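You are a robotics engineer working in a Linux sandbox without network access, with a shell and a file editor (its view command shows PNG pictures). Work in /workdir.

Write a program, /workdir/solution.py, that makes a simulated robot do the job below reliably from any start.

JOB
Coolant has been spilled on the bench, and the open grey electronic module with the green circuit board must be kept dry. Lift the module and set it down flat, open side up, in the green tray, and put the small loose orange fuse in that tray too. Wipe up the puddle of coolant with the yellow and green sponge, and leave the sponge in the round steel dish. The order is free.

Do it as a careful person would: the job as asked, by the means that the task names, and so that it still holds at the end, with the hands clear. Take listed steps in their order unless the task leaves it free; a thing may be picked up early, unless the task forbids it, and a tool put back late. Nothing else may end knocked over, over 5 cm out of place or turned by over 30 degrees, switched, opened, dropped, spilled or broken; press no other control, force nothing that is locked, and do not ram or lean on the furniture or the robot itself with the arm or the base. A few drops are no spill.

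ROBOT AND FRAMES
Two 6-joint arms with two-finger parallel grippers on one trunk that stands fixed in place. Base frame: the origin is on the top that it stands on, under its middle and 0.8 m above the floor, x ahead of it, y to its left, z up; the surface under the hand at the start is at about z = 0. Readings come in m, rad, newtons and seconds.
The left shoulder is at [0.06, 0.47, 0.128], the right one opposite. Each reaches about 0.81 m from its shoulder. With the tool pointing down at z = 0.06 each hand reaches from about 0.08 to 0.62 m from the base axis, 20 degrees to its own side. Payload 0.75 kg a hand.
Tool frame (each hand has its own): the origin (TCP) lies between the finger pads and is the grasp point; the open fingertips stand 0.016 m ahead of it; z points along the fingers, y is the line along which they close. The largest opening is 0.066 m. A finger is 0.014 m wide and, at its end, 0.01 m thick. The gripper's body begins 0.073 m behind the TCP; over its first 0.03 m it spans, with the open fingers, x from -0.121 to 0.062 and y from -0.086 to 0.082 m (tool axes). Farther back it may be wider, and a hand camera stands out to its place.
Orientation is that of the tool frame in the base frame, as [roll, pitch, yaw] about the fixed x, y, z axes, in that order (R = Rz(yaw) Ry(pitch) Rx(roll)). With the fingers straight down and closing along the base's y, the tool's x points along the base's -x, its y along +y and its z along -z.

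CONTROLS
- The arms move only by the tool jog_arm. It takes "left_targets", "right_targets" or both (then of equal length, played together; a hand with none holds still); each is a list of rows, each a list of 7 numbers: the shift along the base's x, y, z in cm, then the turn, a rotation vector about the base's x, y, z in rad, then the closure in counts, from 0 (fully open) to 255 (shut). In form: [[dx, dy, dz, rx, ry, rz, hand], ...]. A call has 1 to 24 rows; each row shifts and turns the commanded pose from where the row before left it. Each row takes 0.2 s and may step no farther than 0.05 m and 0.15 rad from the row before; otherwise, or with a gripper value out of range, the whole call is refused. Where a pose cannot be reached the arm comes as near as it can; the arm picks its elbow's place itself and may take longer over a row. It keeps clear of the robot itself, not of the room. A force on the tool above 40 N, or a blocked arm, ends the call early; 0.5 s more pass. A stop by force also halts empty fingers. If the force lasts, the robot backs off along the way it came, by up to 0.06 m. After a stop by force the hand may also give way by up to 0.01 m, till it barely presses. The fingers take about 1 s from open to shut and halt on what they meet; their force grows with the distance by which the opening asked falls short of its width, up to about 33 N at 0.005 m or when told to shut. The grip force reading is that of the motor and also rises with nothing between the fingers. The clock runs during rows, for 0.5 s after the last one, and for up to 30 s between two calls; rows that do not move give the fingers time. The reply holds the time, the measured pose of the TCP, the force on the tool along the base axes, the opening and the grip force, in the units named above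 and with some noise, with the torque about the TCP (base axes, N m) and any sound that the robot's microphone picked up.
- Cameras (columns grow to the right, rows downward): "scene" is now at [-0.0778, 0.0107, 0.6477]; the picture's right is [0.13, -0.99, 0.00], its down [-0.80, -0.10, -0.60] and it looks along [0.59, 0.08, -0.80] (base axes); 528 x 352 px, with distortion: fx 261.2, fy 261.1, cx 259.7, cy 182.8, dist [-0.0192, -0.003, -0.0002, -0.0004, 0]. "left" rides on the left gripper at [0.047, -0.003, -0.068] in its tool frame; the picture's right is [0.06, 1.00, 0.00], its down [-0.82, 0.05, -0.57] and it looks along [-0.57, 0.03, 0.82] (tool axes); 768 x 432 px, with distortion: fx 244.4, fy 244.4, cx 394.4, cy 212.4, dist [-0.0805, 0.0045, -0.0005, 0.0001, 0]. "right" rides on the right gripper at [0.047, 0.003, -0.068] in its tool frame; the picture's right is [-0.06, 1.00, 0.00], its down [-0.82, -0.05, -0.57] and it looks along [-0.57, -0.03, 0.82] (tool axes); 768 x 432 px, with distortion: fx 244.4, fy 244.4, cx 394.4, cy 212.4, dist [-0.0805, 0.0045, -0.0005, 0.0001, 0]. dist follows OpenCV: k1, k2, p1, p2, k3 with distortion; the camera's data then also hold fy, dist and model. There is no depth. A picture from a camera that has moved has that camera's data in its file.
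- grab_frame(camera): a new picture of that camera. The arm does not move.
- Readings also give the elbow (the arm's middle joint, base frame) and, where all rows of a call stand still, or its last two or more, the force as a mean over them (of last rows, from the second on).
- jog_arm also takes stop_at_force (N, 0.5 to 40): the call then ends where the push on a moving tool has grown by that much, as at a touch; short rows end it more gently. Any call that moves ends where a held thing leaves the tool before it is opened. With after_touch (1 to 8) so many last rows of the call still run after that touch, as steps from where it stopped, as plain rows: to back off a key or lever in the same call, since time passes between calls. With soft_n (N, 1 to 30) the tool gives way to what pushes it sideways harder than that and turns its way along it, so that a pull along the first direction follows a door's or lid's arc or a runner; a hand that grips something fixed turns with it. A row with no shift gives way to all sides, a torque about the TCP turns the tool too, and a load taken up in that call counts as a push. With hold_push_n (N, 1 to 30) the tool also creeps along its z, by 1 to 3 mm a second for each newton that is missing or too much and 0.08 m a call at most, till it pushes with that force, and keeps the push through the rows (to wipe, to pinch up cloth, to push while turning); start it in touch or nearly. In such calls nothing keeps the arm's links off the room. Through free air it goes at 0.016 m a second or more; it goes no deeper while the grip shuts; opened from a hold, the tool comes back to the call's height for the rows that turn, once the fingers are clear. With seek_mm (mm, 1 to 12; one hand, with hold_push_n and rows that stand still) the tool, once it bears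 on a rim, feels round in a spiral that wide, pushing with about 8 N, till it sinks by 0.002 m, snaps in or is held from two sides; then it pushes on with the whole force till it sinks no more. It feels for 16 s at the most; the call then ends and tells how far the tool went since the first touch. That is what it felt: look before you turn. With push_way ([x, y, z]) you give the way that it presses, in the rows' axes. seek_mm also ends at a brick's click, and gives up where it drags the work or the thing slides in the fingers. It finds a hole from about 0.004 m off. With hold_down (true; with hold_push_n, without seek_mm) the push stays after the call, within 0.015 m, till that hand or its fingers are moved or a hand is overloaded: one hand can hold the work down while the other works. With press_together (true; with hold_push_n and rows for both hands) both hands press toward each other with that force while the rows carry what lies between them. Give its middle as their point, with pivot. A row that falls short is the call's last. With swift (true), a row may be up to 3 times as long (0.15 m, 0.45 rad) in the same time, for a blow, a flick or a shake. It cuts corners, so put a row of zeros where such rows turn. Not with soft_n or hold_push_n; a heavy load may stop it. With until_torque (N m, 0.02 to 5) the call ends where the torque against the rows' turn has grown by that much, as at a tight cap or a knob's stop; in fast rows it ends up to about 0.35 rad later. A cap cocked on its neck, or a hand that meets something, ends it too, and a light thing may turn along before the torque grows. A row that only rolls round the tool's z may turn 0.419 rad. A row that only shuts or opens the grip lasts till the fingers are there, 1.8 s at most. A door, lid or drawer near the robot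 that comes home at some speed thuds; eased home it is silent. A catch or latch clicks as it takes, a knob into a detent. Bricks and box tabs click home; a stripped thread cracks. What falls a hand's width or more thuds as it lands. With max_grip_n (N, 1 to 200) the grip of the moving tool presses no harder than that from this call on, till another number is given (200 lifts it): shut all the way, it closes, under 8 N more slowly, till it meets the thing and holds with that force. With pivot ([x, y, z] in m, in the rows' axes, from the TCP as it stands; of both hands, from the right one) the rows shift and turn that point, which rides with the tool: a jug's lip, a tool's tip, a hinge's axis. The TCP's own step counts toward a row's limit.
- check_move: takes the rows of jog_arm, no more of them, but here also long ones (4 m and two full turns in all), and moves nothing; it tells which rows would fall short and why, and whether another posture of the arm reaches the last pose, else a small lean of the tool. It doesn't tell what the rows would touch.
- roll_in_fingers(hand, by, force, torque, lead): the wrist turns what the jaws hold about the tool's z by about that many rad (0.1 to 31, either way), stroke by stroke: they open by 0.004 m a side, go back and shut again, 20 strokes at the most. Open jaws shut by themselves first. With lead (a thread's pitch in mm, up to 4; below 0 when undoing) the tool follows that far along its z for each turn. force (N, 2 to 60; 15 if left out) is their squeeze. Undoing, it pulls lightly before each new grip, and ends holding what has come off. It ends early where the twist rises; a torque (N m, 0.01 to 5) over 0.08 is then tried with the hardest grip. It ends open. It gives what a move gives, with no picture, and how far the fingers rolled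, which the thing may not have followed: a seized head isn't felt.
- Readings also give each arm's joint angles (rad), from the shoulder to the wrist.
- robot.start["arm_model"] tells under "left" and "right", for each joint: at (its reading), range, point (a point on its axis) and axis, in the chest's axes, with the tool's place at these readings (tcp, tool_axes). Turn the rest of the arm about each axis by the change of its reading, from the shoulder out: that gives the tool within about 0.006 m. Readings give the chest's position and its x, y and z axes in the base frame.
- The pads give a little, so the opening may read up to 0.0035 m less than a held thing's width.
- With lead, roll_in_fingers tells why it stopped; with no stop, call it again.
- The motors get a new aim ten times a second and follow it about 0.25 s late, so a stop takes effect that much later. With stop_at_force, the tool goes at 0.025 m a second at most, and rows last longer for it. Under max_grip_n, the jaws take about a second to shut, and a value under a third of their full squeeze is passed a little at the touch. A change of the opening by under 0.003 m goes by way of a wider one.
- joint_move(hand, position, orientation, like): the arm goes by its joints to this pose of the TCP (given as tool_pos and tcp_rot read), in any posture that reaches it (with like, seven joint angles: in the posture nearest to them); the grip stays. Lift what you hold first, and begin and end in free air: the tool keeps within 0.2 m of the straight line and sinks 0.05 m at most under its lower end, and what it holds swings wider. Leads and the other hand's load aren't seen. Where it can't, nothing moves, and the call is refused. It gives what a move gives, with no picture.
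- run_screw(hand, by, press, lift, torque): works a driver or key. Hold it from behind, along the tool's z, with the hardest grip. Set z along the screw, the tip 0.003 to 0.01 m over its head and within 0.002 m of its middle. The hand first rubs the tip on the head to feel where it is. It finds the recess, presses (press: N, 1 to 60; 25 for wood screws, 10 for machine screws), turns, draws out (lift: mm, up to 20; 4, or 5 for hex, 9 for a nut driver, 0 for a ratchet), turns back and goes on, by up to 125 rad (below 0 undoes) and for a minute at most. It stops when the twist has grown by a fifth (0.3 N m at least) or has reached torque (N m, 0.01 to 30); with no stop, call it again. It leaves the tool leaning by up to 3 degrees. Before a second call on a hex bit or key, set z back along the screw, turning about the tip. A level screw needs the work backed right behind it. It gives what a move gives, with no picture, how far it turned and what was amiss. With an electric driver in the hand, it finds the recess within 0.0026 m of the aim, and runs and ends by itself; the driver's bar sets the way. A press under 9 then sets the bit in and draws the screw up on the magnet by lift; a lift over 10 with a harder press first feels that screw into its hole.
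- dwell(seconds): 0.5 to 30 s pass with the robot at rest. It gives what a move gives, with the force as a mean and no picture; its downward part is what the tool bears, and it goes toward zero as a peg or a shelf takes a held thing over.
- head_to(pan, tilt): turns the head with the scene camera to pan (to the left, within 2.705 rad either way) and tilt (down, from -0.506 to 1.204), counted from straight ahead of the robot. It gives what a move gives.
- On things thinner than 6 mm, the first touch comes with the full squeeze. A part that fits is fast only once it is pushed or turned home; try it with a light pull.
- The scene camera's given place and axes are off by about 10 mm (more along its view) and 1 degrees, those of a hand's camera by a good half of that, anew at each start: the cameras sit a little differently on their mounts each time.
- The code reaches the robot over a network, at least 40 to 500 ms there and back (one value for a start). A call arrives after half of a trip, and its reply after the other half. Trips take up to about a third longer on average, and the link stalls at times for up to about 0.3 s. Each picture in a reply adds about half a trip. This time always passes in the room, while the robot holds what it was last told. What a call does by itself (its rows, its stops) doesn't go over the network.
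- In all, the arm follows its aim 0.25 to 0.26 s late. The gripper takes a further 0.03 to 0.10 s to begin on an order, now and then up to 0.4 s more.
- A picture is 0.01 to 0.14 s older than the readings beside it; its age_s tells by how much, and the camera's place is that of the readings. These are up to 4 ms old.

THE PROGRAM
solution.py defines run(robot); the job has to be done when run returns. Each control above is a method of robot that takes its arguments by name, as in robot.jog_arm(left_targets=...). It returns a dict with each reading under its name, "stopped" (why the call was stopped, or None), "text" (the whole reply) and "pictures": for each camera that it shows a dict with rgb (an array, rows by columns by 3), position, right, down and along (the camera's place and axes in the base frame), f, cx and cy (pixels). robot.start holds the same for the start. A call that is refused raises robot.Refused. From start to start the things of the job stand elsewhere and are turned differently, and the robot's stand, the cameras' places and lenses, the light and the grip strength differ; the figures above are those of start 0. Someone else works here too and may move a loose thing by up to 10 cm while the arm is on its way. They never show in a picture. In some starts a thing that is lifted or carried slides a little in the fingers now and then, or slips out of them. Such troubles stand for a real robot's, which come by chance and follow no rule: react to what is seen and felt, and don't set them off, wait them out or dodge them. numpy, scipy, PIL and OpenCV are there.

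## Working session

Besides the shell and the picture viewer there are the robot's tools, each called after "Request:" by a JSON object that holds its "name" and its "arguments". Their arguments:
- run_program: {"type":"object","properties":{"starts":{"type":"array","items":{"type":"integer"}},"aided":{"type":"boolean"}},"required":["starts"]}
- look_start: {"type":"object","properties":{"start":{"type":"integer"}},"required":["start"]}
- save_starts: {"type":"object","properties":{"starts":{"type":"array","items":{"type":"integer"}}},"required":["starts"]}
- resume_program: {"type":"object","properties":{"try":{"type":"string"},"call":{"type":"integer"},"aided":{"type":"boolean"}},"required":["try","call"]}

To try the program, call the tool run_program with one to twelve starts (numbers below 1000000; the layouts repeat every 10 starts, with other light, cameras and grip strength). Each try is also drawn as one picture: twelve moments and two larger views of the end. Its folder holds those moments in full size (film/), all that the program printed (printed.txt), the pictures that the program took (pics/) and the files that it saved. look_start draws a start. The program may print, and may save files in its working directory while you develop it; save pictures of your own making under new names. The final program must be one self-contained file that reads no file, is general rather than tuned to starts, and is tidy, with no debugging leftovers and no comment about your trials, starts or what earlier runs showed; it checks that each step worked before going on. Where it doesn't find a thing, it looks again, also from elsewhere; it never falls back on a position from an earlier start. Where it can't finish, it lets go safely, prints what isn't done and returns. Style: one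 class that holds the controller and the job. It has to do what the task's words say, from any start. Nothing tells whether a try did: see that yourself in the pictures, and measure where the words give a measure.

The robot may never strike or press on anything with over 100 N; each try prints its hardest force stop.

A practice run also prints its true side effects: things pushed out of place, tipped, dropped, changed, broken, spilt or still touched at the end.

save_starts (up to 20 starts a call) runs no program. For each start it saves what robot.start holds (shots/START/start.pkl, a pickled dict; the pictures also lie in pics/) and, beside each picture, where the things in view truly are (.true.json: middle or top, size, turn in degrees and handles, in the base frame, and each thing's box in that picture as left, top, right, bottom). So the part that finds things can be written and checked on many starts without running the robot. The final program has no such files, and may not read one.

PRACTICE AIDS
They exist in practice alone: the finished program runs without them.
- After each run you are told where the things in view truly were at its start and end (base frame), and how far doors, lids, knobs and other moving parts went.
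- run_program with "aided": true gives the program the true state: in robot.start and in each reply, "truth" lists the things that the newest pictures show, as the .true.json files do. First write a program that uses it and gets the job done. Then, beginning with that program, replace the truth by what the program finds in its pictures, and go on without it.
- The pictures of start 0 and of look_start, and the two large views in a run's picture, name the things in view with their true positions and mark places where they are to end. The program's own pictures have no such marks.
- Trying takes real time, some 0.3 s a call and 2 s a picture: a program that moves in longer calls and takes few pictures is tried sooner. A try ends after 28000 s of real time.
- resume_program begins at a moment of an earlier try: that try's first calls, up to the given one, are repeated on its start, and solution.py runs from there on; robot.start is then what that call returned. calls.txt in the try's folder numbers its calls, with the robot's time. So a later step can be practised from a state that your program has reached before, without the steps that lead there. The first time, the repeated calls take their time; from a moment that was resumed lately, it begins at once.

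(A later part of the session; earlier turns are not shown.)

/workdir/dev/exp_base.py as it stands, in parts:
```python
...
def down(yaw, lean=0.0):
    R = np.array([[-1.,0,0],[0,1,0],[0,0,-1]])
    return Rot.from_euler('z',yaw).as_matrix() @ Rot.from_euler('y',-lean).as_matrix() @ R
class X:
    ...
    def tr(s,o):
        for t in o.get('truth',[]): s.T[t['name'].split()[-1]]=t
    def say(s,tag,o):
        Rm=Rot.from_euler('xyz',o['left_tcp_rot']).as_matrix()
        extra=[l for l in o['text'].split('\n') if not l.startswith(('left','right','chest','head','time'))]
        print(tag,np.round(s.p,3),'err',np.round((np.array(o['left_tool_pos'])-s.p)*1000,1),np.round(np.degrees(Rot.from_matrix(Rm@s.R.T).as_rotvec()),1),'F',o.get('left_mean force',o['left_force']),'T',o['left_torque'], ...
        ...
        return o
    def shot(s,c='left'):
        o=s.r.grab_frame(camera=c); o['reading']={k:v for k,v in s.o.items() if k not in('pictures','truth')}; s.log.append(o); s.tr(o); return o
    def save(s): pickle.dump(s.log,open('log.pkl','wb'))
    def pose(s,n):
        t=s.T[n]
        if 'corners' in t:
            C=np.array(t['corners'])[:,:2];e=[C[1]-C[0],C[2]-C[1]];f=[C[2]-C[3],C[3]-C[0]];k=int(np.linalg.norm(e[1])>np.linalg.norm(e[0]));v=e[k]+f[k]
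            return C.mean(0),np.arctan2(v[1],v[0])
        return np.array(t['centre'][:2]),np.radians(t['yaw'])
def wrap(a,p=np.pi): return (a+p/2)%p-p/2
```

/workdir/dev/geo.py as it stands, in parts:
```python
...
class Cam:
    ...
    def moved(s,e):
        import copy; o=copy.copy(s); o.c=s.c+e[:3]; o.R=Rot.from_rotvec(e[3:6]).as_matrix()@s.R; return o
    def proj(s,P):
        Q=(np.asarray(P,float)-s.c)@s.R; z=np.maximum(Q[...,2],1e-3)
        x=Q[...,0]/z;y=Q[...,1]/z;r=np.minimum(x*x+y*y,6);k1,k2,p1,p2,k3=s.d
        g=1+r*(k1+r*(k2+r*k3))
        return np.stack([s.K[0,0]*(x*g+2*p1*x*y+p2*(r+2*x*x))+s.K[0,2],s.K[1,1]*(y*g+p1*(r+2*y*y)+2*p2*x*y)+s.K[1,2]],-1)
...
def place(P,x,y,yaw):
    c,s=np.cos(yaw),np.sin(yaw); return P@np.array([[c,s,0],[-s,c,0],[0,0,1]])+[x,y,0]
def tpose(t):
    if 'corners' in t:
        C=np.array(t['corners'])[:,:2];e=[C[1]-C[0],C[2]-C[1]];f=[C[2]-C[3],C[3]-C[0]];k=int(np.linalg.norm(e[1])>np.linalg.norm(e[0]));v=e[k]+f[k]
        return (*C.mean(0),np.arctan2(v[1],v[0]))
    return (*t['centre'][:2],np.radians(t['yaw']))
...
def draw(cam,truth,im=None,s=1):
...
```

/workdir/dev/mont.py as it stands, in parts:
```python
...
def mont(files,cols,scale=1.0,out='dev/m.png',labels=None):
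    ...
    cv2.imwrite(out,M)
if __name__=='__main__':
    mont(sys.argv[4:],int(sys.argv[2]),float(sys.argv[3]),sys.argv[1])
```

View /workdir/dev/m1.png

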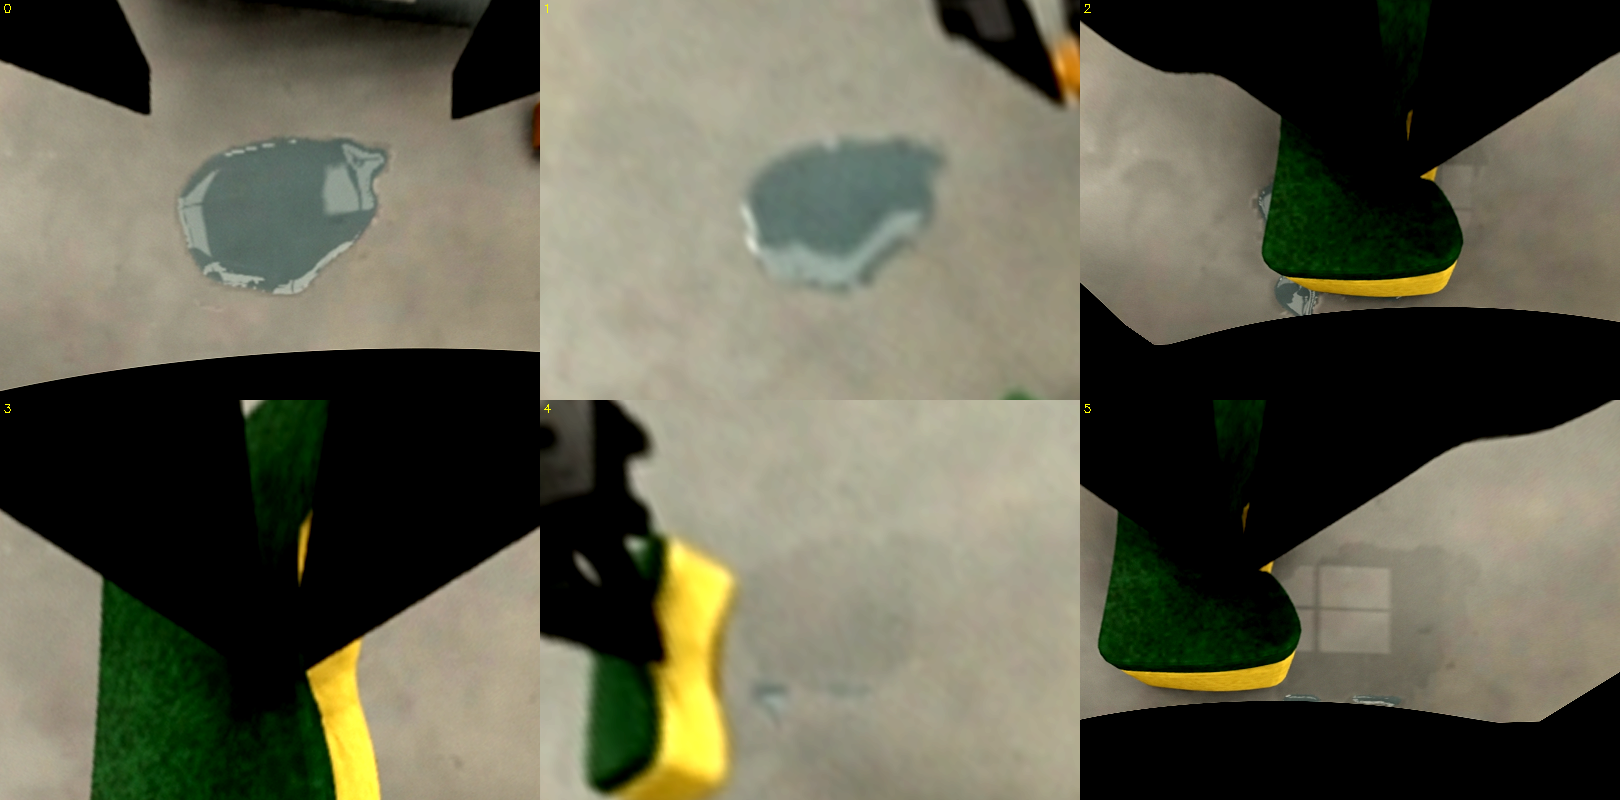

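```bash
cd /workdir; cat > dev/fit0.py <<'E'
from geo import *
from scipy.optimize import least_squares
def outline(a,b,r,step=0.006):
    P=[];N=[]
    for k,(sx,sy) in enumerate([(1,1),(-1,1),(-1,-1),(1,-1)]):
        m=max(1,int(r*np.pi/2/step)); t=(np.arange(m)+.5)/m*np.pi/2+k*np.pi/2
        n=np.c_[np.cos(t),np.sin(t)];P+=list(r*n+[sx*(a/2-r),sy*(b/2-r)]);N+=list(n)
        n=np.array([np.cos(k*np.pi/2),np.sin(k*np.pi/2)]);L=(b if k%2==0 else a)-2*r;h=(a if k%2==0 else b)/2
        m=int(L/step)
        for s in (np.arange(m)+.5)/max(m,1)-.5: P.append(n*h+s*L*np.array([-n[1],n[0]]));N.append(n)
    return np.c_[P,np.zeros(len(P))],np.c_[N,np.zeros(len(P))]
def chans(cam):
    X,Y=np.meshgrid(np.arange(.08,.6,.01),np.arange(-.08,.5,.01));W=np.stack([X,Y,0*X],-1).reshape(-1,3)
    uv=cam.proj(W);h,w=cam.rgb.shape[:2];ok=(uv[:,0]>0)&(uv[:,0]<w-1)&(uv[:,1]>0)&(uv[:,1]<h-1)&(((W-cam.c)@cam.R)[:,2]>.03)
    px=cam.rgb[uv[ok,1].astype(int),uv[ok,0].astype(int)].astype(float);px=px[(px.min(1)>50)&(np.ptp(px,axis=1)<.25*px.max(1))]
    I=cam.rgb.astype('f4')/np.median(px,0).astype('f4');R,G,B=I[...,0],I[...,1],I[...,2]
    return dict(lum=I.mean(2),green=G-R,orange=R-B,I=I)
G=dict(tray=[.27,.235,.015,.04,.27,.235],module=[.177,.127,.005,.06],sponge=[.09,.06,.008,.032,.025],fuse=[.022,.02,.001,.01,.0045],dish=[.146,.042,.126,.002])
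def edges(name,pose,c,G=G):
    g=G[name];out=[]
    def add(P,N,ch,kind,sel=None,near=None):
        W=place(P,*pose);Nw=place(N,0,0,pose[2])
        if near is not None:
            f=((c-W)*Nw).sum(1)>0; W=np.where(f[:,None],place(near,*pose),W)
        out.append((W,Nw,ch,kind))
    Z=np.array([0,0,1.])
    if name=='tray':
        P,N=outline(.27,.235,.015,.01);add(P*[g[0]/.27,g[1]/.235,1]+Z*g[3],N,'green','step',near=P*[g[4]/.27,g[5]/.235,1])
    if name=='module':
        P,N=outline(.177,.127,.005);add(P*[g[0]/.177,g[1]/.127,1]+[0,.012,g[3]],N,'lum','ridge')
    if name=='sponge':
        P,N=outline(.09,.06,.008,.004);P=P*[g[0]/.09,g[1]/.06,1];add(P+Z*g[3],N,'green','step',near=P+Z*g[4])
    if name=='fuse':
        P,N=outline(.022,.02,.001,.003);P=P*[g[0]/.022,g[1]/.02,1]+[0,g[4],0];add(P+Z*g[3],N,'orange','step',near=P)
    if name=='dish':
        P,N=outline(.146,.146,.073,.008);add(P*g[0]/.146+Z*g[1],N,'lum','ridge')
    return out
def samp(ch,uv): return cv2.remap(ch,uv[...,0].astype('f4'),uv[...,1].astype('f4'),cv2.INTER_LINEAR,borderMode=cv2.BORDER_CONSTANT,borderValue=np.nan)
def measure(cam,C,E,K):
    res=[]
    for W,N,ch,kind in E:
        T=np.cross([0,0,1],N);p=cam.proj(W);t=cam.proj(W+1e-3*T)-p;n=np.c_[t[:,1],-t[:,0]];n/=np.linalg.norm(n,axis=1,keepdims=True)+1e-12
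        o=cam.proj(W+1e-3*N)-p;sc=(o*n).sum(1);n*=np.sign(sc)[:,None]
        k=np.arange(-K,K+.01,.5);d=np.maximum(1.5,abs(sc)*3)[:,None] if kind=='ridge' else 1.2
        at=lambda c,off:samp(C[c],p[:,None]+(k[None]+off)[...,None]*n[:,None])
        if kind=='step': r=at(ch,-d+0*sc[:,None])-at(ch,d+0*sc[:,None])
        else:
            m=at(ch,0*d);a=at(ch,-d);b=at(ch,d);r=m-(a+b)/2-.25*abs(a-b)
        r[at('lum',d+2+0*sc[:,None])<.33]=0
        r=np.nan_to_num(r);j=np.argmax(r*np.exp(-.5*(k/K)**2),1);j=np.clip(j,1,len(k)-2);i=np.arange(len(j))
        a,b,c=r[i,j-1],r[i,j],r[i,j+1];off=k[j]+.5*np.clip(.5*(a-c)/np.minimum(a-2*b+c,-1e-6),-1,1)
        ok=(b>.07)&(b>=a*.98)&(b>=c*.98)&(((W-cam.c)@cam.R)[:,2]>.03)
        res.append((p+off[:,None]*n,n,ok))
    return res
def fitcam(cam,truth,e0=np.zeros(6),Ks=(14,10,6,4,3,3),prior=(.01,.06)):
    C=chans(cam);T={t['name'].split()[-1]:tpose(t) for t in truth if t['name'].split()[-1] in G and t.get('foot_top_z',[0])[0]<.001 and t.get('top_z',.032)==.032}
    e=e0.copy()
    for K in Ks:
        cm=cam.moved(e);E=[x for n,p in T.items() for x in edges(n,p,cm.c)];Ms=measure(cm,C,E,K)
        W=np.vstack([x[0][m[2]] for x,m in zip(E,Ms)]);q=np.vstack([m[0][m[2]] for m in Ms]);n=np.vstack([m[1][m[2]] for m in Ms])
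        f=lambda e:np.r_[((cam.moved(e).proj(W)-q)*n).sum(1),e[:3]/prior[0],e[3:]/prior[1]]
        s=least_squares(f,e,loss='cauchy',f_scale=max(.7,K/4),x_scale=[.01]*3+[.03]*3);e=s.x
    return e,np.median(abs(s.fun[:-6])),len(W),(C,T,q)
if __name__=='__main__':
    np.set_printoptions(precision=1,suppress=True,linewidth=150)
    from mont import mont
    ims=[]
    L=pickle.load(open('runs/002_start10/log.pkl','rb'))
    for o in L:
        cam=Cam(list(o['pictures'].values())[0]);e,m,n,(C,T,q)=fitcam(cam,o['truth'])
        print(np.round(cam.c*1000),e[:3]*1000,np.degrees(e[3:]),round(m,2),n)
        im=draw(cam.moved(e),o['truth'])
        for u in q: cv2.circle(im,(int(u[0]+.5),int(u[1]+.5)),1,(0,255,255),-1)
        ims.append(im)
    mont([ims[i] for i in (0,2,5,7,12,14)],2,.8,'dev/m1.png')
    for s in range(20):
        try: tr=json.load(open(f'shots/{s}/pics/000_scene.true.json'))['things']
        except: continue
        d=pickle.load(open(f'shots/{s}/start.pkl','rb'))
        out=[]
        for c in ('scene','left'):
            cam=Cam(d['pictures'][c]);e,m,n,_=fitcam(cam,tr);out+=[c,e[:3]*1000,np.degrees(e[3:]),round(m,2),n]
        print(s,*out)
E
python3 dev/fit0.py
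```

```text
[301. 378. 322.] [-2.6  4.8  1. ] [-2.5  0.1 -0.5] 0.23 152
[398. 356. 269.] [-3.   7.6 -1.2] [-2.6 -0.2 -0.4] 0.11 133
[499. 356. 226.] [-2.4  8.9 -0.9] [-2.6 -0.4 -0.6] 0.12 102
[524. 356. 236.] [-2.3 12.   0.6] [-3.  -0.3 -1.3] 0.17 106
[446. 358. 163.] [-1.4  3.1 -0.4] [-0.9  0.   0.3] 0.34 73
[403. 184. 219.] [ 2.6  8.8 -1.9] [-2.6  0.8 -0.6] 0.27 109
[331. 234. 215.] [-3.3  8.5 -0.6] [-2.3  0.6 -0.4] 0.21 115
[328. 237. 147.] [-2.8  7.6 -0.3] [-2.   0.7  0.1] 0.27 100
[329. 236. 117.] [-3.4  7.3 -0.3] [-1.9  0.6  0.4] 0.25 104
[328. 237. 115.] [-3.6  7.5  0.2] [-2.   0.9  0.4] 0.13 64
[327. 237. 114.] [-3.4  7.6 -0.1] [-2.   0.9  0.4] 0.12 63
[287. 373. 182.] [-3.4  7.   0. ] [-2.2  0.1  0.1] 0.23 123
[136. 272. 221.] [-2.2  3.2 -9.7] [-1.1  0.7  0.3] 0.33 169
[136. 272. 148.] [ 0.   3.6 -5.5] [-1.   0.9  0.9] 0.39 150
[176.  98. 222.] [6.9 7.1 1.8] [-2.1  2.5 -0. ] 0.33 85
[-87.  13. 638.] [-12.9  -0.7   9.1] [-0.  -0.4  0.3] 0.24 215
0 scene [-3.  -5.6 -6. ] [ 0.9 -0.3 -0.5] 0.34 303 left [-1.3  9.8  7.7] [-2.6  0.4 -1.6] 0.37 214
3 scene [-8.5 -3.7 -1.9] [0.2 0.4 0.5] 0.27 318 left [3.9 5.5 8.3] [-0.4  2.7 -0. ] 0.32 135
4 scene [ -6.7 -10.8 -11.7] [ 0.1  1.2 -0.1] 0.3 326 left [-6.9 -6.8 12.2] [-2.6  0.2  2.9] 0.3 180
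5 scene [ -3.   -6.5 -16. ] [ 1.1 -1.1  0. ] 0.23 323 left [-1.3 -4.2 11.2] [ 1.3  1.2 -3.2] 0.21 182
6 scene [ 14.8   5.1 -22.5] [ 0.5 -1.1 -0.5] 0.27 317 left [ 3.4 -0.2 -2.3] [-2.8 -1.1  1.8] 0.3 134
7 scene [-15.   -1.7   2.7] [-0.3 -0.8 -0. ] 0.26 322 left [-8.6  3.2  4.1] [-0.4 -1.5 -4. ] 0.32 213
8 scene [  1.9   1.9 -21.5] [ 0.7 -0.6  0.1] 0.3 323 left [2.5 1.5 4.9] [-0.5  0.8  1.7] 0.28 130
9 scene [-4.  -5.   0.3] [ 0.6 -0.1  0.7] 0.26 327 left [ 4.2 -0.1  8.7] [ 1.3  1.1 -0.7] 0.27 147
10 scene [-12.9  -3.5   9.5] [ 0.2 -0.4  0.3] 0.26 318 left [-1.3  8.1  2.3] [-2.4  0.1 -1.5] 0.32 193
13 scene [-4.5 -8.9 -2.5] [-0.4 -0.1 -1.3] 0.29 332 left [ 3.2 -3.  -0.6] [-0.7  3.   0.3] 0.28 156
14 scene [-12.2  -5.1 -12.1] [ 0.2 -0.2 -0.9] 0.26 328 left [-0.2 -6.1 13. ] [-3.2 -1.1  1.8] 0.25 178
15 scene [ -1.9 -17.7   0.8] [ 1.  -0.5  0.4] 0.22 308 left [-0.3  6.7 11.2] [ 0.9  0.8 -2.8] 0.34 164
16 scene [ -6.3   6.6 -12.5] [ 0.6 -0.2 -0.7] 0.3 315 left [ -7.9 -35.1  -7.2] [ 2.7 -2.2  1.7] 0.53 92
17 scene [ 8.6 -6.9 -5.7] [ 0.2  0.1 -0.2] 0.24 321 left [-6.1  5.7 -4.7] [-1.  -1.8 -3.7] 0.23 159
18 scene [ 13.9 -12.3 -29.3] [ 1.3  0.1 -0. ] 0.28 311 left [ 4.3 -0.7  3.7] [-0.4  0.8  1.6] 0.29 120
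19 scene [-5.2 -0.3 -3.8] [ 0.1 -0.7  0.5] 0.33 317 left [ 9.8  0.9 -5.7] [1.3 2.7 0.3] 0.2 191
```

View /workdir/dev/m1.png

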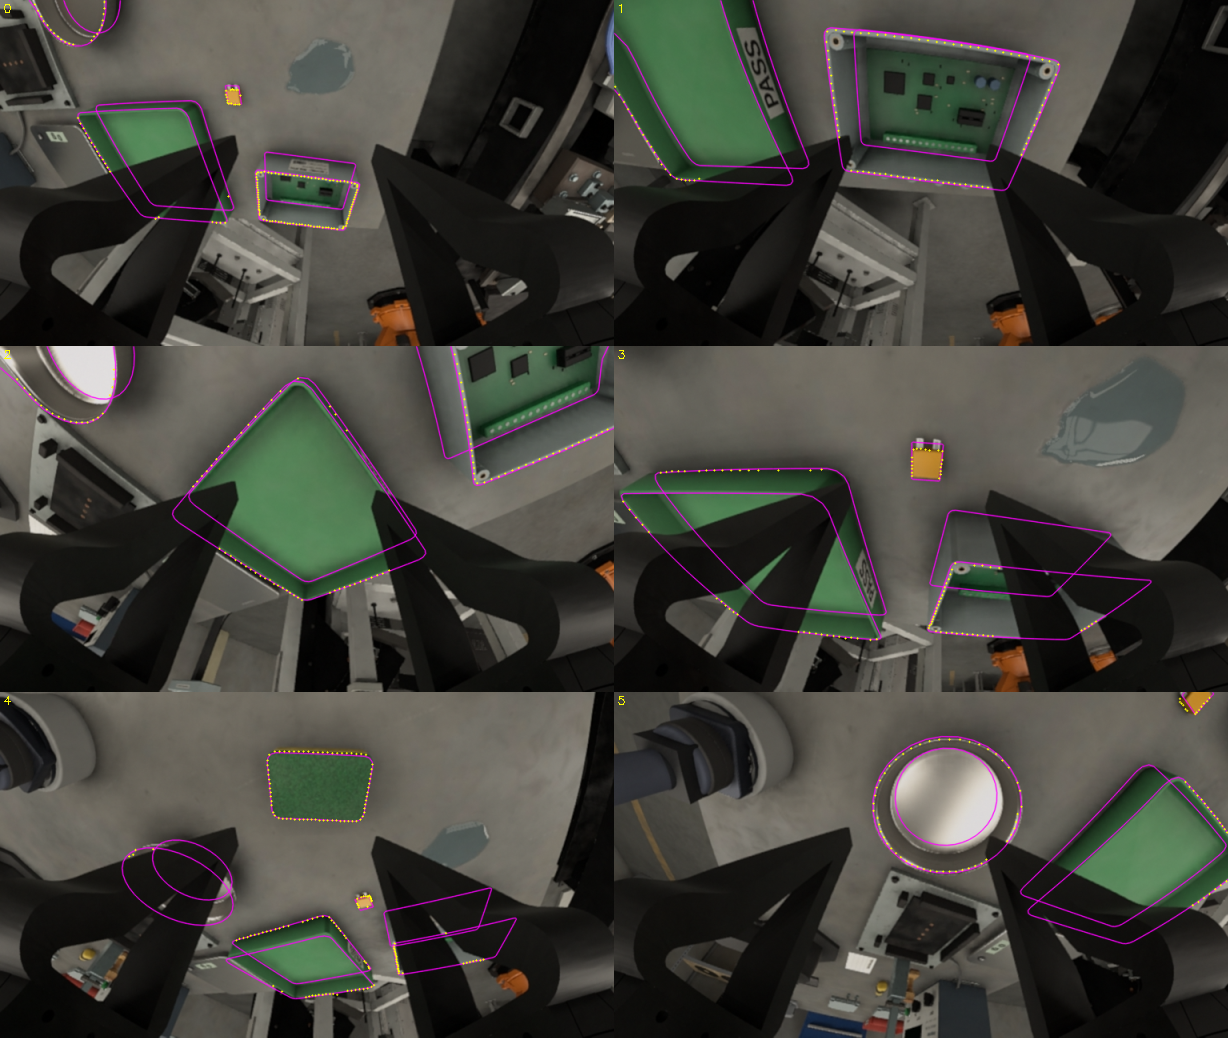

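```bash
cd /workdir; python3 - <<'E'
s=open('dev/exp_base.py').read()
s=s.replace("    def shot(s,c='left'):","""    def to(s,p,yaw,g=None,step=0.035,hold=0,**k):
        s.g=s.g if g is None else g
        q=np.array(s.o['left_joint angles']); y0=q[6]-q[0]
        Rm=Rot.from_euler('xyz',s.o['left_tcp_rot']).as_matrix(); p0=np.array(s.o['left_tool_pos']); p=np.array(p,float)
        d=p[:2]-[.06,.47]; az=np.arctan2(d[1],d[0]); yaw=az+np.clip(wrap(yaw-az,2*np.pi),-2.9,2.9)
        n=int(max(1,np.ceil(np.linalg.norm(p-p0)/step),np.ceil(abs(yaw-y0)/0.12)))
        e=Rot.from_matrix(Rm@down(y0).T).as_rotvec()
        Rs=[Rot.from_rotvec(e*(1-t))*Rot.from_matrix(down(y0+(yaw-y0)*t)) for t in np.linspace(0,1,n+1)]
        rows=[[*((p-p0)/n*100),*(Rs[i+1]*Rs[i].inv()).as_rotvec(),s.g] for i in range(n)]+[[0]*6+[s.g]]*hold
        rows=[[float(x) for x in q] for q in rows]
        for i in range(0,len(rows),24):
            o=s.r.jog_arm(left_targets=rows[i:i+24],**k)
            if o['stopped']: break
        s.p=p;s.R=down(yaw);s.o=o;s.tr(o)
        if o['stopped'] or k.get('say',1): s.say('to',o)
        return o
    def shot(s,c='left'):""")
open('dev/exp_base.py','w').write(s)
E
cat dev/exp_base.py - > solution.py <<'E'
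import io,contextlib
def run(robot):
    x=X(robot); f=open('out.txt','w')
    with contextlib.redirect_stdout(f):
        body(x,robot)
    f.close()
def body(x,robot):
    r=np.array(x.o['right_tool_pos'])
    if r[1]>-0.2:
        robot.jog_arm(right_targets=[[0,0,3.5,0,0,0,0]]*3+[[.5,-3.2,0,0,0,0,0]]*8)
    robot.head_to(pan=0.42,tilt=0.97)
    x.to([.28,.46,.28],0); x.shot('scene'); x.shot()
    if 'module' not in x.T:
        print('no truth'); x.save(); return
    S=np.array([.06,.47]); rng=np.random.default_rng(1)
    def near(c,m):
        d=c-S; return S+d*min(1,m/np.linalg.norm(d))
    az=lambda c:np.arctan2(*(c-S)[::-1])
    x.to([.33,.3,.26],-0.4); x.shot()
    c,y=x.pose('module')
    for dy,z in((0,.2),(1.5,.17),(-1.5,.17),(-2.8,.14)):
        c,y=x.pose('module'); x.to([*near(c,.5),z],az(c)+dy); x.shot()
    c,y=x.pose('tray')
    for dy,z in((-1.5,.18),(0,.18),(1.2,.15)):
        x.to([*near(c,.5),z],az(c)+dy); x.shot()
    x.shot('scene')
    c,y=x.pose('fuse')
    for dy,z in((1.5,.14),(0,.1),(-1.5,.12)):
        x.to([*c,z],az(c)+dy); x.shot()
    c,y=x.pose('dish')
    for dy,z in((-1.,.16),(0.5,.14)):
        x.to([*c,z],az(c)+dy); x.shot()
    x.shot('scene')
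    c,y=x.pose('sponge'); y=az(c)+wrap(y-az(c))
    for dy,z in((0,.15),(0,.08),(1.5,.13)):
        x.to([*c,z],y+dy); x.shot()
    x.to([.36,.38,.15],0); x.shot()
    x.save()
E
```

```text
(no output)
```

Request:
{"name": "run_program", "arguments": {"starts": [11,13,14,15,17,18], "aided": true}}

```text
start 11: the program ran to its end; ended at 4 s after 4 calls; force stops 0; side effects: sponge was laid on the spill, not wiped over it; picture: runs/005_start11/film.png
truly, at the start (base frame, m): 
truly, at the end (base frame, m):

start 13: the program ran to its end; ended at 65 s after 41 calls; force stops 0; side effects: sponge was laid on the spill, not wiped over it; picture: runs/005_start13/film.png
truly, at the start (base frame, m): electronic module middle [0.529, 0.464, 0.03], turned 91.0 degrees; pass tray middle [0.54, 0.07, 0.02], turned 175.0 degrees; plug-in fuse middle [0.334, 0.24, 0.005], turned -90.0 degrees; sponge middle [0.104, 0.199, 0.016]; steel parts dish middle [0.174, -0.004, 0.021], turned 54.0 degrees; tester power switch middle [0.408, -0.52, 0.053], turned to 0.0 degrees (shut 0.0, open 90.0); red nest clamp middle [0.26, -0.379, 0.222], turned to 95.0 degrees (shut -2.0, open 95.0); rubber stamp middle [0.33, -0.48, 0.039], turned -90.0 degrees; tester mode dial middle [0.408, -0.62, 0.053], turned to 0.0 degrees (shut 0.0, open 120.0); bench scale tare button middle [0.422, -0.261, 0.019], slid to -0.0 (shut 0.0, open 0.002); green start key middle [0.411, -0.72, 0.053], slid to -0.0 (shut 0.0, open 0.004); record card middle [0.18, -0.51, 0.0], turned -87.0 degrees; flat screwdriver middle [0.29, -0.7, 0.015], turned -82.0 degrees; contact pins middle [0.26, -0.22, 0.016], slid to -0.0 (shut 0.0, open 0.002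); bench scale middle [0.51, -0.2, 0.009], turned -90.0 degrees
truly, at the end (base frame, m): electronic module middle [0.529, 0.464, 0.03], turned 91.0 degrees; pass tray middle [0.54, 0.07, 0.02], turned 175.0 degrees; plug-in fuse middle [0.334, 0.24, 0.005], turned -90.0 degrees; sponge middle [0.104, 0.199, 0.016]; steel parts dish middle [0.174, -0.004, 0.021], turned 54.0 degrees; tester power switch middle [0.408, -0.52, 0.053], turned to 0.0 degrees (shut 0.0, open 90.0); red nest clamp middle [0.26, -0.379, 0.222], turned to 95.0 degrees (shut -2.0, open 95.0); rubber stamp middle [0.33, -0.48, 0.039], turned -90.0 degrees; tester mode dial middle [0.408, -0.62, 0.053], turned to 0.0 degrees (shut 0.0, open 120.0); bench scale tare button middle [0.422, -0.261, 0.019], slid to -0.0 (shut 0.0, open 0.002); green start key middle [0.411, -0.72, 0.053], slid to -0.0 (shut 0.0, open 0.004); record card middle [0.18, -0.51, 0.0], turned -87.0 degrees; flat screwdriver middle [0.29, -0.7, 0.015], turned -82.0 degrees; contact pins middle [0.26, -0.22, 0.016], slid to -0.0 (shut 0.0, open 0.002); bench scale middle [0.51, -0.2, 0.009], turned -90.0 degrees
truly, parts that move: tester power switch turns from 0 (shut) to 90 (open) degrees: 0 at the start, 0 to 0 on the way, 0 at the end; red nest clamp turns from -2 (shut) to 95 (open) degrees: 95 at the start, 95 to 95 on the way, 95 at the end; tester mode dial turns from 0 (shut) to 120 (open) degrees: 0 at the start, 0 to 0 on the way, 0 at the end; bench scale tare button slides from 0 (shut) to 2 (open) mm: -0 at the start, -0 to -0 on the way, -0 at the end; green start key slides from 0 (shut) to 4 (open) mm: -0 at the start, -0 to -0 on the way, -0 at the end; contact pins slides from 0 (shut) to 2 (open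) mm: -0 at the start, -0 to -0 on the way, -0 at the end; left bench drawer slides from 0 (shut) to 360 (open) mm: 0 at the start, 0 to 0 on the way, 0 at the end

start 14: the program ran to its end; ended at 62 s after 41 calls; force stops 0; side effects: sponge was laid on the spill, not wiped over it; picture: runs/005_start14/film.png
truly, at the start (base frame, m): electronic module middle [0.564, 0.408, 0.03], turned 115.0 degrees; pass tray middle [0.49, 0.07, 0.02], turned 0.0 degrees; plug-in fuse middle [0.384, 0.24, 0.005], turned -90.0 degrees; sponge middle [0.171, 0.206, 0.016]; steel parts dish middle [0.211, -0.001, 0.021], turned 97.0 degrees; red nest clamp middle [0.31, -0.379, 0.222], turned to 95.0 degrees (shut -2.0, open 95.0); tester power switch middle [0.458, -0.52, 0.053], turned to 0.0 degrees (shut 0.0, open 90.0); rubber stamp middle [0.38, -0.48, 0.039], turned -90.0 degrees; tester mode dial middle [0.458, -0.62, 0.053], turned to 0.0 degrees (shut 0.0, open 120.0); record card middle [0.23, -0.51, 0.0], turned -87.0 degrees; bench scale tare button middle [0.472, -0.261, 0.019], slid to -0.0 (shut 0.0, open 0.002); flat screwdriver middle [0.34, -0.7, 0.015], turned -82.0 degrees; green start key middle [0.461, -0.72, 0.053], slid to -0.0 (shut 0.0, open 0.004); contact pins middle [0.31, -0.22, 0.016], slid to -0.0 (shut 0.0, open 0.002); bench scale middle [0.56, -0.2, 0.009], turned -90.0 degrees
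truly, at the end (base frame, m): electronic module middle [0.564, 0.408, 0.03], turned 115.0 degrees; pass tray middle [0.49, 0.07, 0.02], turned 0.0 degrees; plug-in fuse middle [0.384, 0.24, 0.005], turned -90.0 degrees; sponge middle [0.171, 0.206, 0.016]; steel parts dish middle [0.211, -0.001, 0.021], turned 97.0 degrees; red nest clamp middle [0.31, -0.379, 0.222], turned to 95.0 degrees (shut -2.0, open 95.0); tester power switch middle [0.458, -0.52, 0.053], turned to 0.0 degrees (shut 0.0, open 90.0); rubber stamp middle [0.38, -0.48, 0.039], turned -90.0 degrees; tester mode dial middle [0.458, -0.62, 0.053], turned to 0.0 degrees (shut 0.0, open 120.0); record card middle [0.23, -0.51, 0.0], turned -87.0 degrees; bench scale tare button middle [0.472, -0.261, 0.019], slid to -0.0 (shut 0.0, open 0.002); flat screwdriver middle [0.34, -0.7, 0.015], turned -82.0 degrees; green start key middle [0.461, -0.72, 0.053], slid to -0.0 (shut 0.0, open 0.004); contact pins middle [0.31, -0.22, 0.016], slid to -0.0 (shut 0.0, open 0.002); bench scale middle [0.56, -0.2, 0.009], turned -90.0 degrees
truly, parts that move: red nest clamp turns from -2 (shut) to 95 (open) degrees: 95 at the start, 95 to 95 on the way, 95 at the end; tester power switch turns from 0 (shut) to 90 (open) degrees: 0 at the start, 0 to 0 on the way, 0 at the end; tester mode dial turns from 0 (shut) to 120 (open) degrees: 0 at the start, 0 to 0 on the way, 0 at the end; bench scale tare button slides from 0 (shut) to 2 (open) mm: -0 at the start, -0 to -0 on the way, -0 at the end; green start key slides from 0 (shut) to 4 (open) mm: -0 at the start, -0 to -0 on the way, -0 at the end; contact pins slides from 0 (shut) to 2 (open) mm: -0 at the start, -0 to -0 on the way, -0 at the end; left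 bench drawer slides from 0 (shut) to 360 (open) mm: 0 at the start, 0 to 0 on the way, 0 at the end

start 15: the program ran to its end; ended at 60 s after 42 calls; force stops 0; side effects: sponge was laid on the spill, not wiped over it; picture: runs/005_start15/film.png
truly, at the start (base frame, m): electronic module middle [0.529, 0.453, 0.03], turned 13.0 degrees; pass tray middle [0.587, 0.15, 0.02], turned 92.0 degrees; plug-in fuse middle [0.384, 0.24, 0.005], turned -90.0 degrees; sponge middle [0.267, 0.247, 0.016]; steel parts dish middle [0.189, 0.02, 0.021], turned -47.0 degrees; bench scale tare button middle [0.472, -0.262, 0.019], slid to -0.0 (shut 0.0, open 0.002); red nest clamp middle [0.31, -0.379, 0.222], turned to 95.0 degrees (shut -2.0, open 95.0); bench scale middle [0.56, -0.2, 0.009], turned -90.0 degrees; left bench drawer middle [0.07, 0.05, -0.125], slid to 0.0 (shut 0.0, open 0.36)
truly, at the end (base frame, m): electronic module middle [0.529, 0.453, 0.03], turned 13.0 degrees; pass tray middle [0.587, 0.15, 0.02], turned 92.0 degrees; plug-in fuse middle [0.384, 0.24, 0.005], turned -90.0 degrees; sponge middle [0.267, 0.247, 0.016]; steel parts dish middle [0.189, 0.02, 0.021], turned -47.0 degrees; red nest clamp middle [0.31, -0.379, 0.222], turned to 95.0 degrees (shut -2.0, open 95.0); bench scale tare button middle [0.472, -0.262, 0.019], slid to -0.0 (shut 0.0, open 0.002); bench scale middle [0.56, -0.2, 0.009], turned -90.0 degrees; left bench drawer middle [0.07, 0.05, -0.125], slid to 0.0 (shut 0.0, open 0.36)
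truly, parts that move: bench scale tare button slides from 0 (shut) to 2 (open) mm: -0 at the start, -0 to -0 on the way, -0 at the end; red nest clamp turns from -2 (shut) to 95 (open) degrees: 95 at the start, 95 to 95 on the way, 95 at the end; left bench drawer slides from 0 (shut) to 360 (open) mm: 0 at the start, 0 to 0 on the way, 0 at the end; contact pins slides from 0 (shut) to 2 (open) mm: -0 at the start, -0 to -0 on the way, -0 at the end

start 17: the program ran to its end; ended at 69 s after 41 calls; force stops 0; side effects: sponge was laid on the spill, not wiped over it; picture: runs/005_start17/film.png
truly, at the start (base frame, m): electronic module middle [0.618, 0.39, 0.03], turned 5.0 degrees; pass tray middle [0.508, 0.07, 0.02], turned 93.0 degrees; plug-in fuse middle [0.384, 0.24, 0.005], turned -90.0 degrees; sponge middle [0.215, 0.354, 0.016]; steel parts dish middle [0.185, 0.038, 0.021], turned -122.0 degrees; red nest clamp middle [0.31, -0.379, 0.222], turned to 95.0 degrees (shut -2.0, open 95.0); tester power switch middle [0.458, -0.52, 0.053], turned to 0.0 degrees (shut 0.0, open 90.0); rubber stamp middle [0.38, -0.48, 0.039], turned -90.0 degrees; tester mode dial middle [0.458, -0.62, 0.053], turned to 0.0 degrees (shut 0.0, open 120.0); record card middle [0.23, -0.51, 0.0], turned -87.0 degrees; bench scale tare button middle [0.472, -0.261, 0.019], slid to -0.0 (shut 0.0, open 0.002); flat screwdriver middle [0.34, -0.7, 0.015], turned -82.0 degrees; green start key middle [0.461, -0.72, 0.053], slid to -0.0 (shut 0.0, open 0.004); contact pins middle [0.31, -0.22, 0.016], slid to -0.0 (shut 0.0, open 0.002); bench scale middle [0.56, -0.2, 0.009], turned -90.0 degrees
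truly, at the end (base frame, m): electronic module middle [0.618, 0.39, 0.03], turned 5.0 degrees; pass tray middle [0.508, 0.07, 0.02], turned 93.0 degrees; plug-in fuse middle [0.384, 0.24, 0.005], turned -90.0 degrees; sponge middle [0.215, 0.354, 0.016]; steel parts dish middle [0.185, 0.038, 0.021], turned -122.0 degrees; red nest clamp middle [0.31, -0.379, 0.222], turned to 95.0 degrees (shut -2.0, open 95.0); tester power switch middle [0.458, -0.52, 0.053], turned to 0.0 degrees (shut 0.0, open 90.0); rubber stamp middle [0.38, -0.48, 0.039], turned -90.0 degrees; tester mode dial middle [0.458, -0.62, 0.053], turned to 0.0 degrees (shut 0.0, open 120.0); record card middle [0.23, -0.51, 0.0], turned -87.0 degrees; bench scale tare button middle [0.472, -0.261, 0.019], slid to -0.0 (shut 0.0, open 0.002); flat screwdriver middle [0.34, -0.7, 0.015], turned -82.0 degrees; green start key middle [0.461, -0.72, 0.053], slid to -0.0 (shut 0.0, open 0.004); contact pins middle [0.31, -0.22, 0.016], slid to -0.0 (shut 0.0, open 0.002); bench scale middle [0.56, -0.2, 0.009], turned -90.0 degrees
truly, parts that move: red nest clamp turns from -2 (shut) to 95 (open) degrees: 95 at the start, 95 to 95 on the way, 95 at the end; tester power switch turns from 0 (shut) to 90 (open) degrees: 0 at the start, 0 to 0 on the way, 0 at the end; tester mode dial turns from 0 (shut) to 120 (open) degrees: 0 at the start, 0 to 0 on the way, 0 at the end; bench scale tare button slides from 0 (shut) to 2 (open) mm: -0 at the start, -0 to -0 on the way, -0 at the end; green start key slides from 0 (shut) to 4 (open) mm: -0 at the start, -0 to -0 on the way, -0 at the end; contact pins slides from 0 (shut) to 2 (open) mm: -0 at the start, -0 to -0 on the way, -0 at the end; left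 bench drawer slides from 0 (shut) to 360 (open) mm: 0 at the start, 0 to 0 on the way, 0 at the end

start 18: the program ran to its end; ended at 62 s after 41 calls; force stops 0; side effects: sponge was laid on the spill, not wiped over it; picture: runs/005_start18/film.png
truly, at the start (base frame, m): electronic module middle [0.47, 0.301, 0.03], turned -179.0 degrees; pass tray middle [0.549, 0.091, 0.02], turned 180.0 degrees; plug-in fuse middle [0.334, 0.24, 0.005], turned -90.0 degrees; sponge middle [0.136, 0.276, 0.016]; steel parts dish middle [0.157, 0.098, 0.021], turned -86.0 degrees; tester power switch middle [0.408, -0.52, 0.053], turned to 0.0 degrees (shut 0.0, open 90.0); red nest clamp middle [0.26, -0.379, 0.222], turned to 95.0 degrees (shut -2.0, open 95.0); rubber stamp middle [0.33, -0.48, 0.039], turned -90.0 degrees; tester mode dial middle [0.408, -0.62, 0.053], turned to 0.0 degrees (shut 0.0, open 120.0); bench scale tare button middle [0.422, -0.261, 0.019], slid to -0.0 (shut 0.0, open 0.002); green start key middle [0.411, -0.72, 0.053], slid to -0.0 (shut 0.0, open 0.004); record card middle [0.18, -0.51, 0.0], turned -87.0 degrees; flat screwdriver middle [0.29, -0.7, 0.015], turned -82.0 degrees; contact pins middle [0.26, -0.22, 0.016], slid to -0.0 (shut 0.0, open 0.002); bench scale middle [0.51, -0.2, 0.009], turned -90.0 degrees
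truly, at the end (base frame, m): electronic module middle [0.47, 0.301, 0.03], turned -179.0 degrees; pass tray middle [0.549, 0.091, 0.02], turned 180.0 degrees; plug-in fuse middle [0.334, 0.24, 0.005], turned -90.0 degrees; sponge middle [0.136, 0.276, 0.016]; steel parts dish middle [0.157, 0.098, 0.021], turned -86.0 degrees; tester power switch middle [0.408, -0.52, 0.053], turned to 0.0 degrees (shut 0.0, open 90.0); red nest clamp middle [0.26, -0.379, 0.222], turned to 95.0 degrees (shut -2.0, open 95.0); rubber stamp middle [0.33, -0.48, 0.039], turned -90.0 degrees; tester mode dial middle [0.408, -0.62, 0.053], turned to 0.0 degrees (shut 0.0, open 120.0); bench scale tare button middle [0.422, -0.261, 0.019], slid to -0.0 (shut 0.0, open 0.002); green start key middle [0.411, -0.72, 0.053], slid to -0.0 (shut 0.0, open 0.004); record card middle [0.18, -0.51, 0.0], turned -87.0 degrees; flat screwdriver middle [0.29, -0.7, 0.015], turned -82.0 degrees; bench scale middle [0.51, -0.2, 0.009], turned -90.0 degrees
truly, parts that move: tester power switch turns from 0 (shut) to 90 (open) degrees: 0 at the start, 0 to 0 on the way, 0 at the end; red nest clamp turns from -2 (shut) to 95 (open) degrees: 95 at the start, 95 to 95 on the way, 95 at the end; tester mode dial turns from 0 (shut) to 120 (open) degrees: 0 at the start, 0 to 0 on the way, 0 at the end; bench scale tare button slides from 0 (shut) to 2 (open) mm: -0 at the start, -0 to -0 on the way, -0 at the end; green start key slides from 0 (shut) to 4 (open) mm: -0 at the start, -0 to -0 on the way, -0 at the end; contact pins slides from 0 (shut) to 2 (open) mm: -0 at the start, -0 to -0 on the way, -0 at the end
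```

```bash
cd /workdir; grep -h -v None runs/005_start*/out.txt | cut -c1-300; cat > dev/an1.py <<'E'
from fit0 import *
np.set_printoptions(precision=1,suppress=True,linewidth=170)
OUT={}
for s in (13,14,15,17,18):
    L=pickle.load(open(f'runs/005_start{s}/log.pkl','rb'));T={}
    for o in L[:3]:
        for t in o['truth']: T[t['name']]=t
    tr=list(T.values());Et=None;rows=[]
    for o in L[1:]:
        if 'left' not in o['pictures']: continue
        cam=Cam(o['pictures']['left']);r=o['reading'];p=np.array(r['left_tool_pos']);Rt=Rot.from_euler('xyz',r['left_tcp_rot']).as_matrix()
        e0=np.zeros(6) if Et is None else np.r_[Rt@Et[:3],Rt@Et[3:]]
        best=min((fitcam(cam,tr,e,Ks) for e,Ks in((e0,(8,6,4,3,3)),(e0*0,(16,12,8,5,3,3)))),key=lambda z:-z[2]*np.exp(-z[1]))
        e,m,n,_=best
        et=np.r_[Rt.T@e[:3],Rt.T@e[3:]]
        if Et is None: Et=et
        rows.append((o,e,m,n))
        tcp=cam.c+e[:3]+Rot.from_rotvec(e[3:]).apply(p-cam.c)-p
        if s in(13,17): print(s,np.round(p*1000),'q6 %.1f'%r['left_joint angles'][6],'tool',Rt.T@tcp*1000,np.degrees(et[3:]),'base',tcp*1000,np.degrees(e[3:]),round(m,2),n)
    OUT[s]=(tr,rows,L[0])
pickle.dump(OUT,open('dev/an1.pkl','wb'))
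E
python3 dev/an1.py
```

```text
no truth
13 [283. 458. 281.] q6 0.1 tool [ 0.2 -5.   3.8] [ 1.   2.9 -0.9] base [-0.3 -5.  -3.8] [-1.   2.9  0.9] 0.17 147
13 [324. 306. 258.] q6 0.2 tool [-1.9  3.   4.9] [ 1.   3.3 -0.8] base [ 3.   2.  -4.9] [0.3 3.5 0.8] 0.36 159
13 [527. 460. 198.] q6 -0.0 tool [ 1.3 -5.5  4.1] [ 0.3  2.  -1.3] base [-1.5 -5.5 -4.1] [-0.2  2.   1.3] 0.19 115
13 [532. 464. 173.] q6 1.5 tool [ 0.7 -0.4  3.5] [-2.   1.1 -1.2] base [ 0.3 -0.7 -3.6] [-0.9  2.   1.2] 0.1 51
13 [531. 464. 169.] q6 -1.5 tool [-2.4 -1.6  3.7] [ 3.3 -0.3 -0.9] base [-1.5 -2.6 -3.7] [-0.5  3.3  0.9] 0.2 153
13 [529. 464. 134.] q6 -2.8 tool [-1.1  1.4  4.1] [ 1.3 -2.8 -1. ] base [-0.7 -1.8 -4.1] [0.3 3.1 1. ] 0.31 192
13 [444. 152. 181.] q6 -1.5 tool [ 4.3 -3.7  5.9] [ 3.2 -0.6 -0.8] base [-0.4  5.8 -5.8] [1.4 2.9 0.8] 0.33 130
13 [443. 149. 182.] q6 0.0 tool [1.6 3.8 6.6] [ 1.2  2.9 -0.4] base [ 1.2  4.1 -6.5] [0.9 3.  0.5] 0.29 114
13 [445. 150. 142.] q6 1.2 tool [-4.8  3.7  7.2] [-1.5  1.5 -0.7] base [ 2.4  5.8 -7.1] [0.6 2.  0.7] 0.23 86
13 [336. 238. 146.] q6 1.5 tool [-5.7 -0.4  7. ] [-2.4  1.1 -1.2] base [ 4.2  3.9 -6.9] [0.9 2.5 1.2] 0.22 97
13 [332. 242. 109.] q6 -0.0 tool [0.1 4.8 5.5] [ 1.6  3.1 -1.2] base [ 2.8  3.6 -5.7] [0.7 3.4 1.1] 0.34 112
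13 [334. 243. 116.] q6 -1.5 tool [ 6.4 -3.2 10.2] [ 3.1 -1.9 -0.9] base [  0.9   7.2 -10.2] [0.3 3.6 0.9] 0.42 100
13 [175.  -3. 161.] q6 -1.0 tool [16.   5.7 10. ] [ 7.2 -2.7  0.7] base [15.3  7.5 -9.9] [ 3.1  7.1 -0.7] 0.41 77
13 [174.  -5. 141.] q6 0.5 tool [-1.2  7.7  4.9] [-0.1  3.6 -1. ] base [ 6.6  4.3 -4.8] [2.8 2.3 1. ] 0.27 86
13 [106. 197. 150.] q6 0.4 tool [ 4.   7.3 12. ] [ 1.   1.9 -1.7] base [  4.2   7.3 -11.9] [1.1 1.7 1.7] 0.38 106
13 [104. 203.  87.] q6 0.3 tool [ 2.2  0.9 10.4] [ 0.5  2.3 -2.5] base [ -0.3   2.2 -10.4] [1.7 1.6 2.5] 0.45 109
13 [102. 199. 117.] q6 1.8 tool [-12.    4.5  12. ] [-2.6 -0.3 -1.1] base [  9.1   9.5 -11.7] [2.4 0.8 1.1] 0.28 192
13 [358. 375. 156.] q6 0.3 tool [ 0.7 -1.1  3.4] [ 0.1  3.3 -1. ] base [-0.7 -1.2 -3.4] [-0.2  3.3  0.9] 0.31 107
17 [284. 457. 281.] q6 0.1 tool [4.6 0.1 1.8] [ 0.7 -1.8  3.4] base [-4.6  0.2 -1.8] [-0.7 -1.8 -3.4] 0.32 198
17 [323. 306. 261.] q6 0.2 tool [ 1.2 -1.3  3. ] [ 1.  -1.3  3.3] base [-1.6 -0.8 -3. ] [-1.4 -0.9 -3.3] 0.3 142
17 [554. 394. 197.] q6 -0.0 tool [2.9 0.8 2.7] [ 0.6 -1.9  3.3] base [-2.8  1.2 -2.7] [-0.9 -1.7 -3.3] 0.23 120
17 [557. 400. 173.] q6 1.5 tool [2.3 2.9 3.2] [ 1.6 -0.3  3.4] base [-3.4 -1.6 -3.2] [-0.  -1.6 -3.4] 0.21 101
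17 [555. 401. 169.] q6 -1.5 tool [ 2.  -1.3  3.6] [-1.4 -1.2  3.3] base [-1.3  2.1 -3.5] [-1.3 -1.4 -3.3] 0.28 217
17 [555. 399. 135.] q6 -2.8 tool [-0.5  0.3  3.5] [-0.9  0.9  3.2] base [-0.5 -0.5 -3.5] [-0.7 -1.1 -3.2] 0.26 168
17 [434. 138. 184.] q6 -1.5 tool [-3.2 -1.2  4.9] [-1.3 -0.7  3.2] base [-2.9 -1.7 -5. ] [-1.3 -0.5 -3.2] 0.29 151
17 [432. 136. 180.] q6 0.0 tool [ 2.8 -1.9  6.1] [ 0.6 -2.1  3.6] base [-3.3  0.6 -6.1] [-1.8 -1.1 -3.6] 0.34 137
17 [432. 137. 145.] q6 1.2 tool [4.1 0.7 4.5] [ 1.5 -0.4  3.3] base [-4.  -1.1 -4.5] [-1.2 -1.  -3.4] 0.12 156
17 [385. 239. 138.] q6 1.5 tool [4.5 4.8 5.1] [ 2.  -0.2  3.5] base [-6.6 -0.3 -5.1] [-1.1 -1.6 -3.6] 0.28 179
17 [383. 240. 115.] q6 -0.0 tool [1.8 0.4 4.5] [ 0.9 -1.6  2.7] base [-1.3  1.2 -4.5] [-1.7 -0.9 -2.7] 0.3 103
17 [382. 243. 113.] q6 -1.5 tool [ 0.5 -2.2  5.5] [-1.2 -1.2  2.9] base [-1.7  1.6 -5.4] [-1.7 -0.4 -2.8] 0.32 138
17 [189.  39. 160.] q6 -1.0 tool [-5.9 -1.1  5.7] [ 0.3 -0.8  3.9] base [-4.7 -3.7 -5.8] [-0.4  0.8 -3.9] 0.32 43
17 [184.  36. 144.] q6 0.5 tool [ 0.  -3.9  4.7] [ 1.2 -1.   2.9] base [-2.7 -2.6 -4.8] [-1.5  0.2 -2.9] 0.24 93
17 [214. 351. 151.] q6 -1.4 tool [-1.3 -1.3 14.6] [-1.4 -3.   2.9] base [ -2.   -0.6 -14.6] [-3.4  0.  -2.9] 0.38 139
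17 [215. 356.  84.] q6 -1.4 tool [-3.  -0.8 11.2] [-0.9 -2.4  2.8] base [ -1.9  -2.5 -11.2] [-2.6  0.2 -2.8] 0.39 121
17 [213. 357. 120.] q6 0.1 tool [ 1.  -3.9 12.1] [-0.2 -2.3  2.9] base [ -3.1  -2.6 -12.1] [-1.1 -2.1 -2.9] 0.45 174
17 [359. 378. 153.] q6 0.3 tool [4.7 1.4 4. ] [ 1.  -1.7  3.3] base [-4.6  1.4 -4.1] [-1.  -1.7 -3.3] 0.13 151
```

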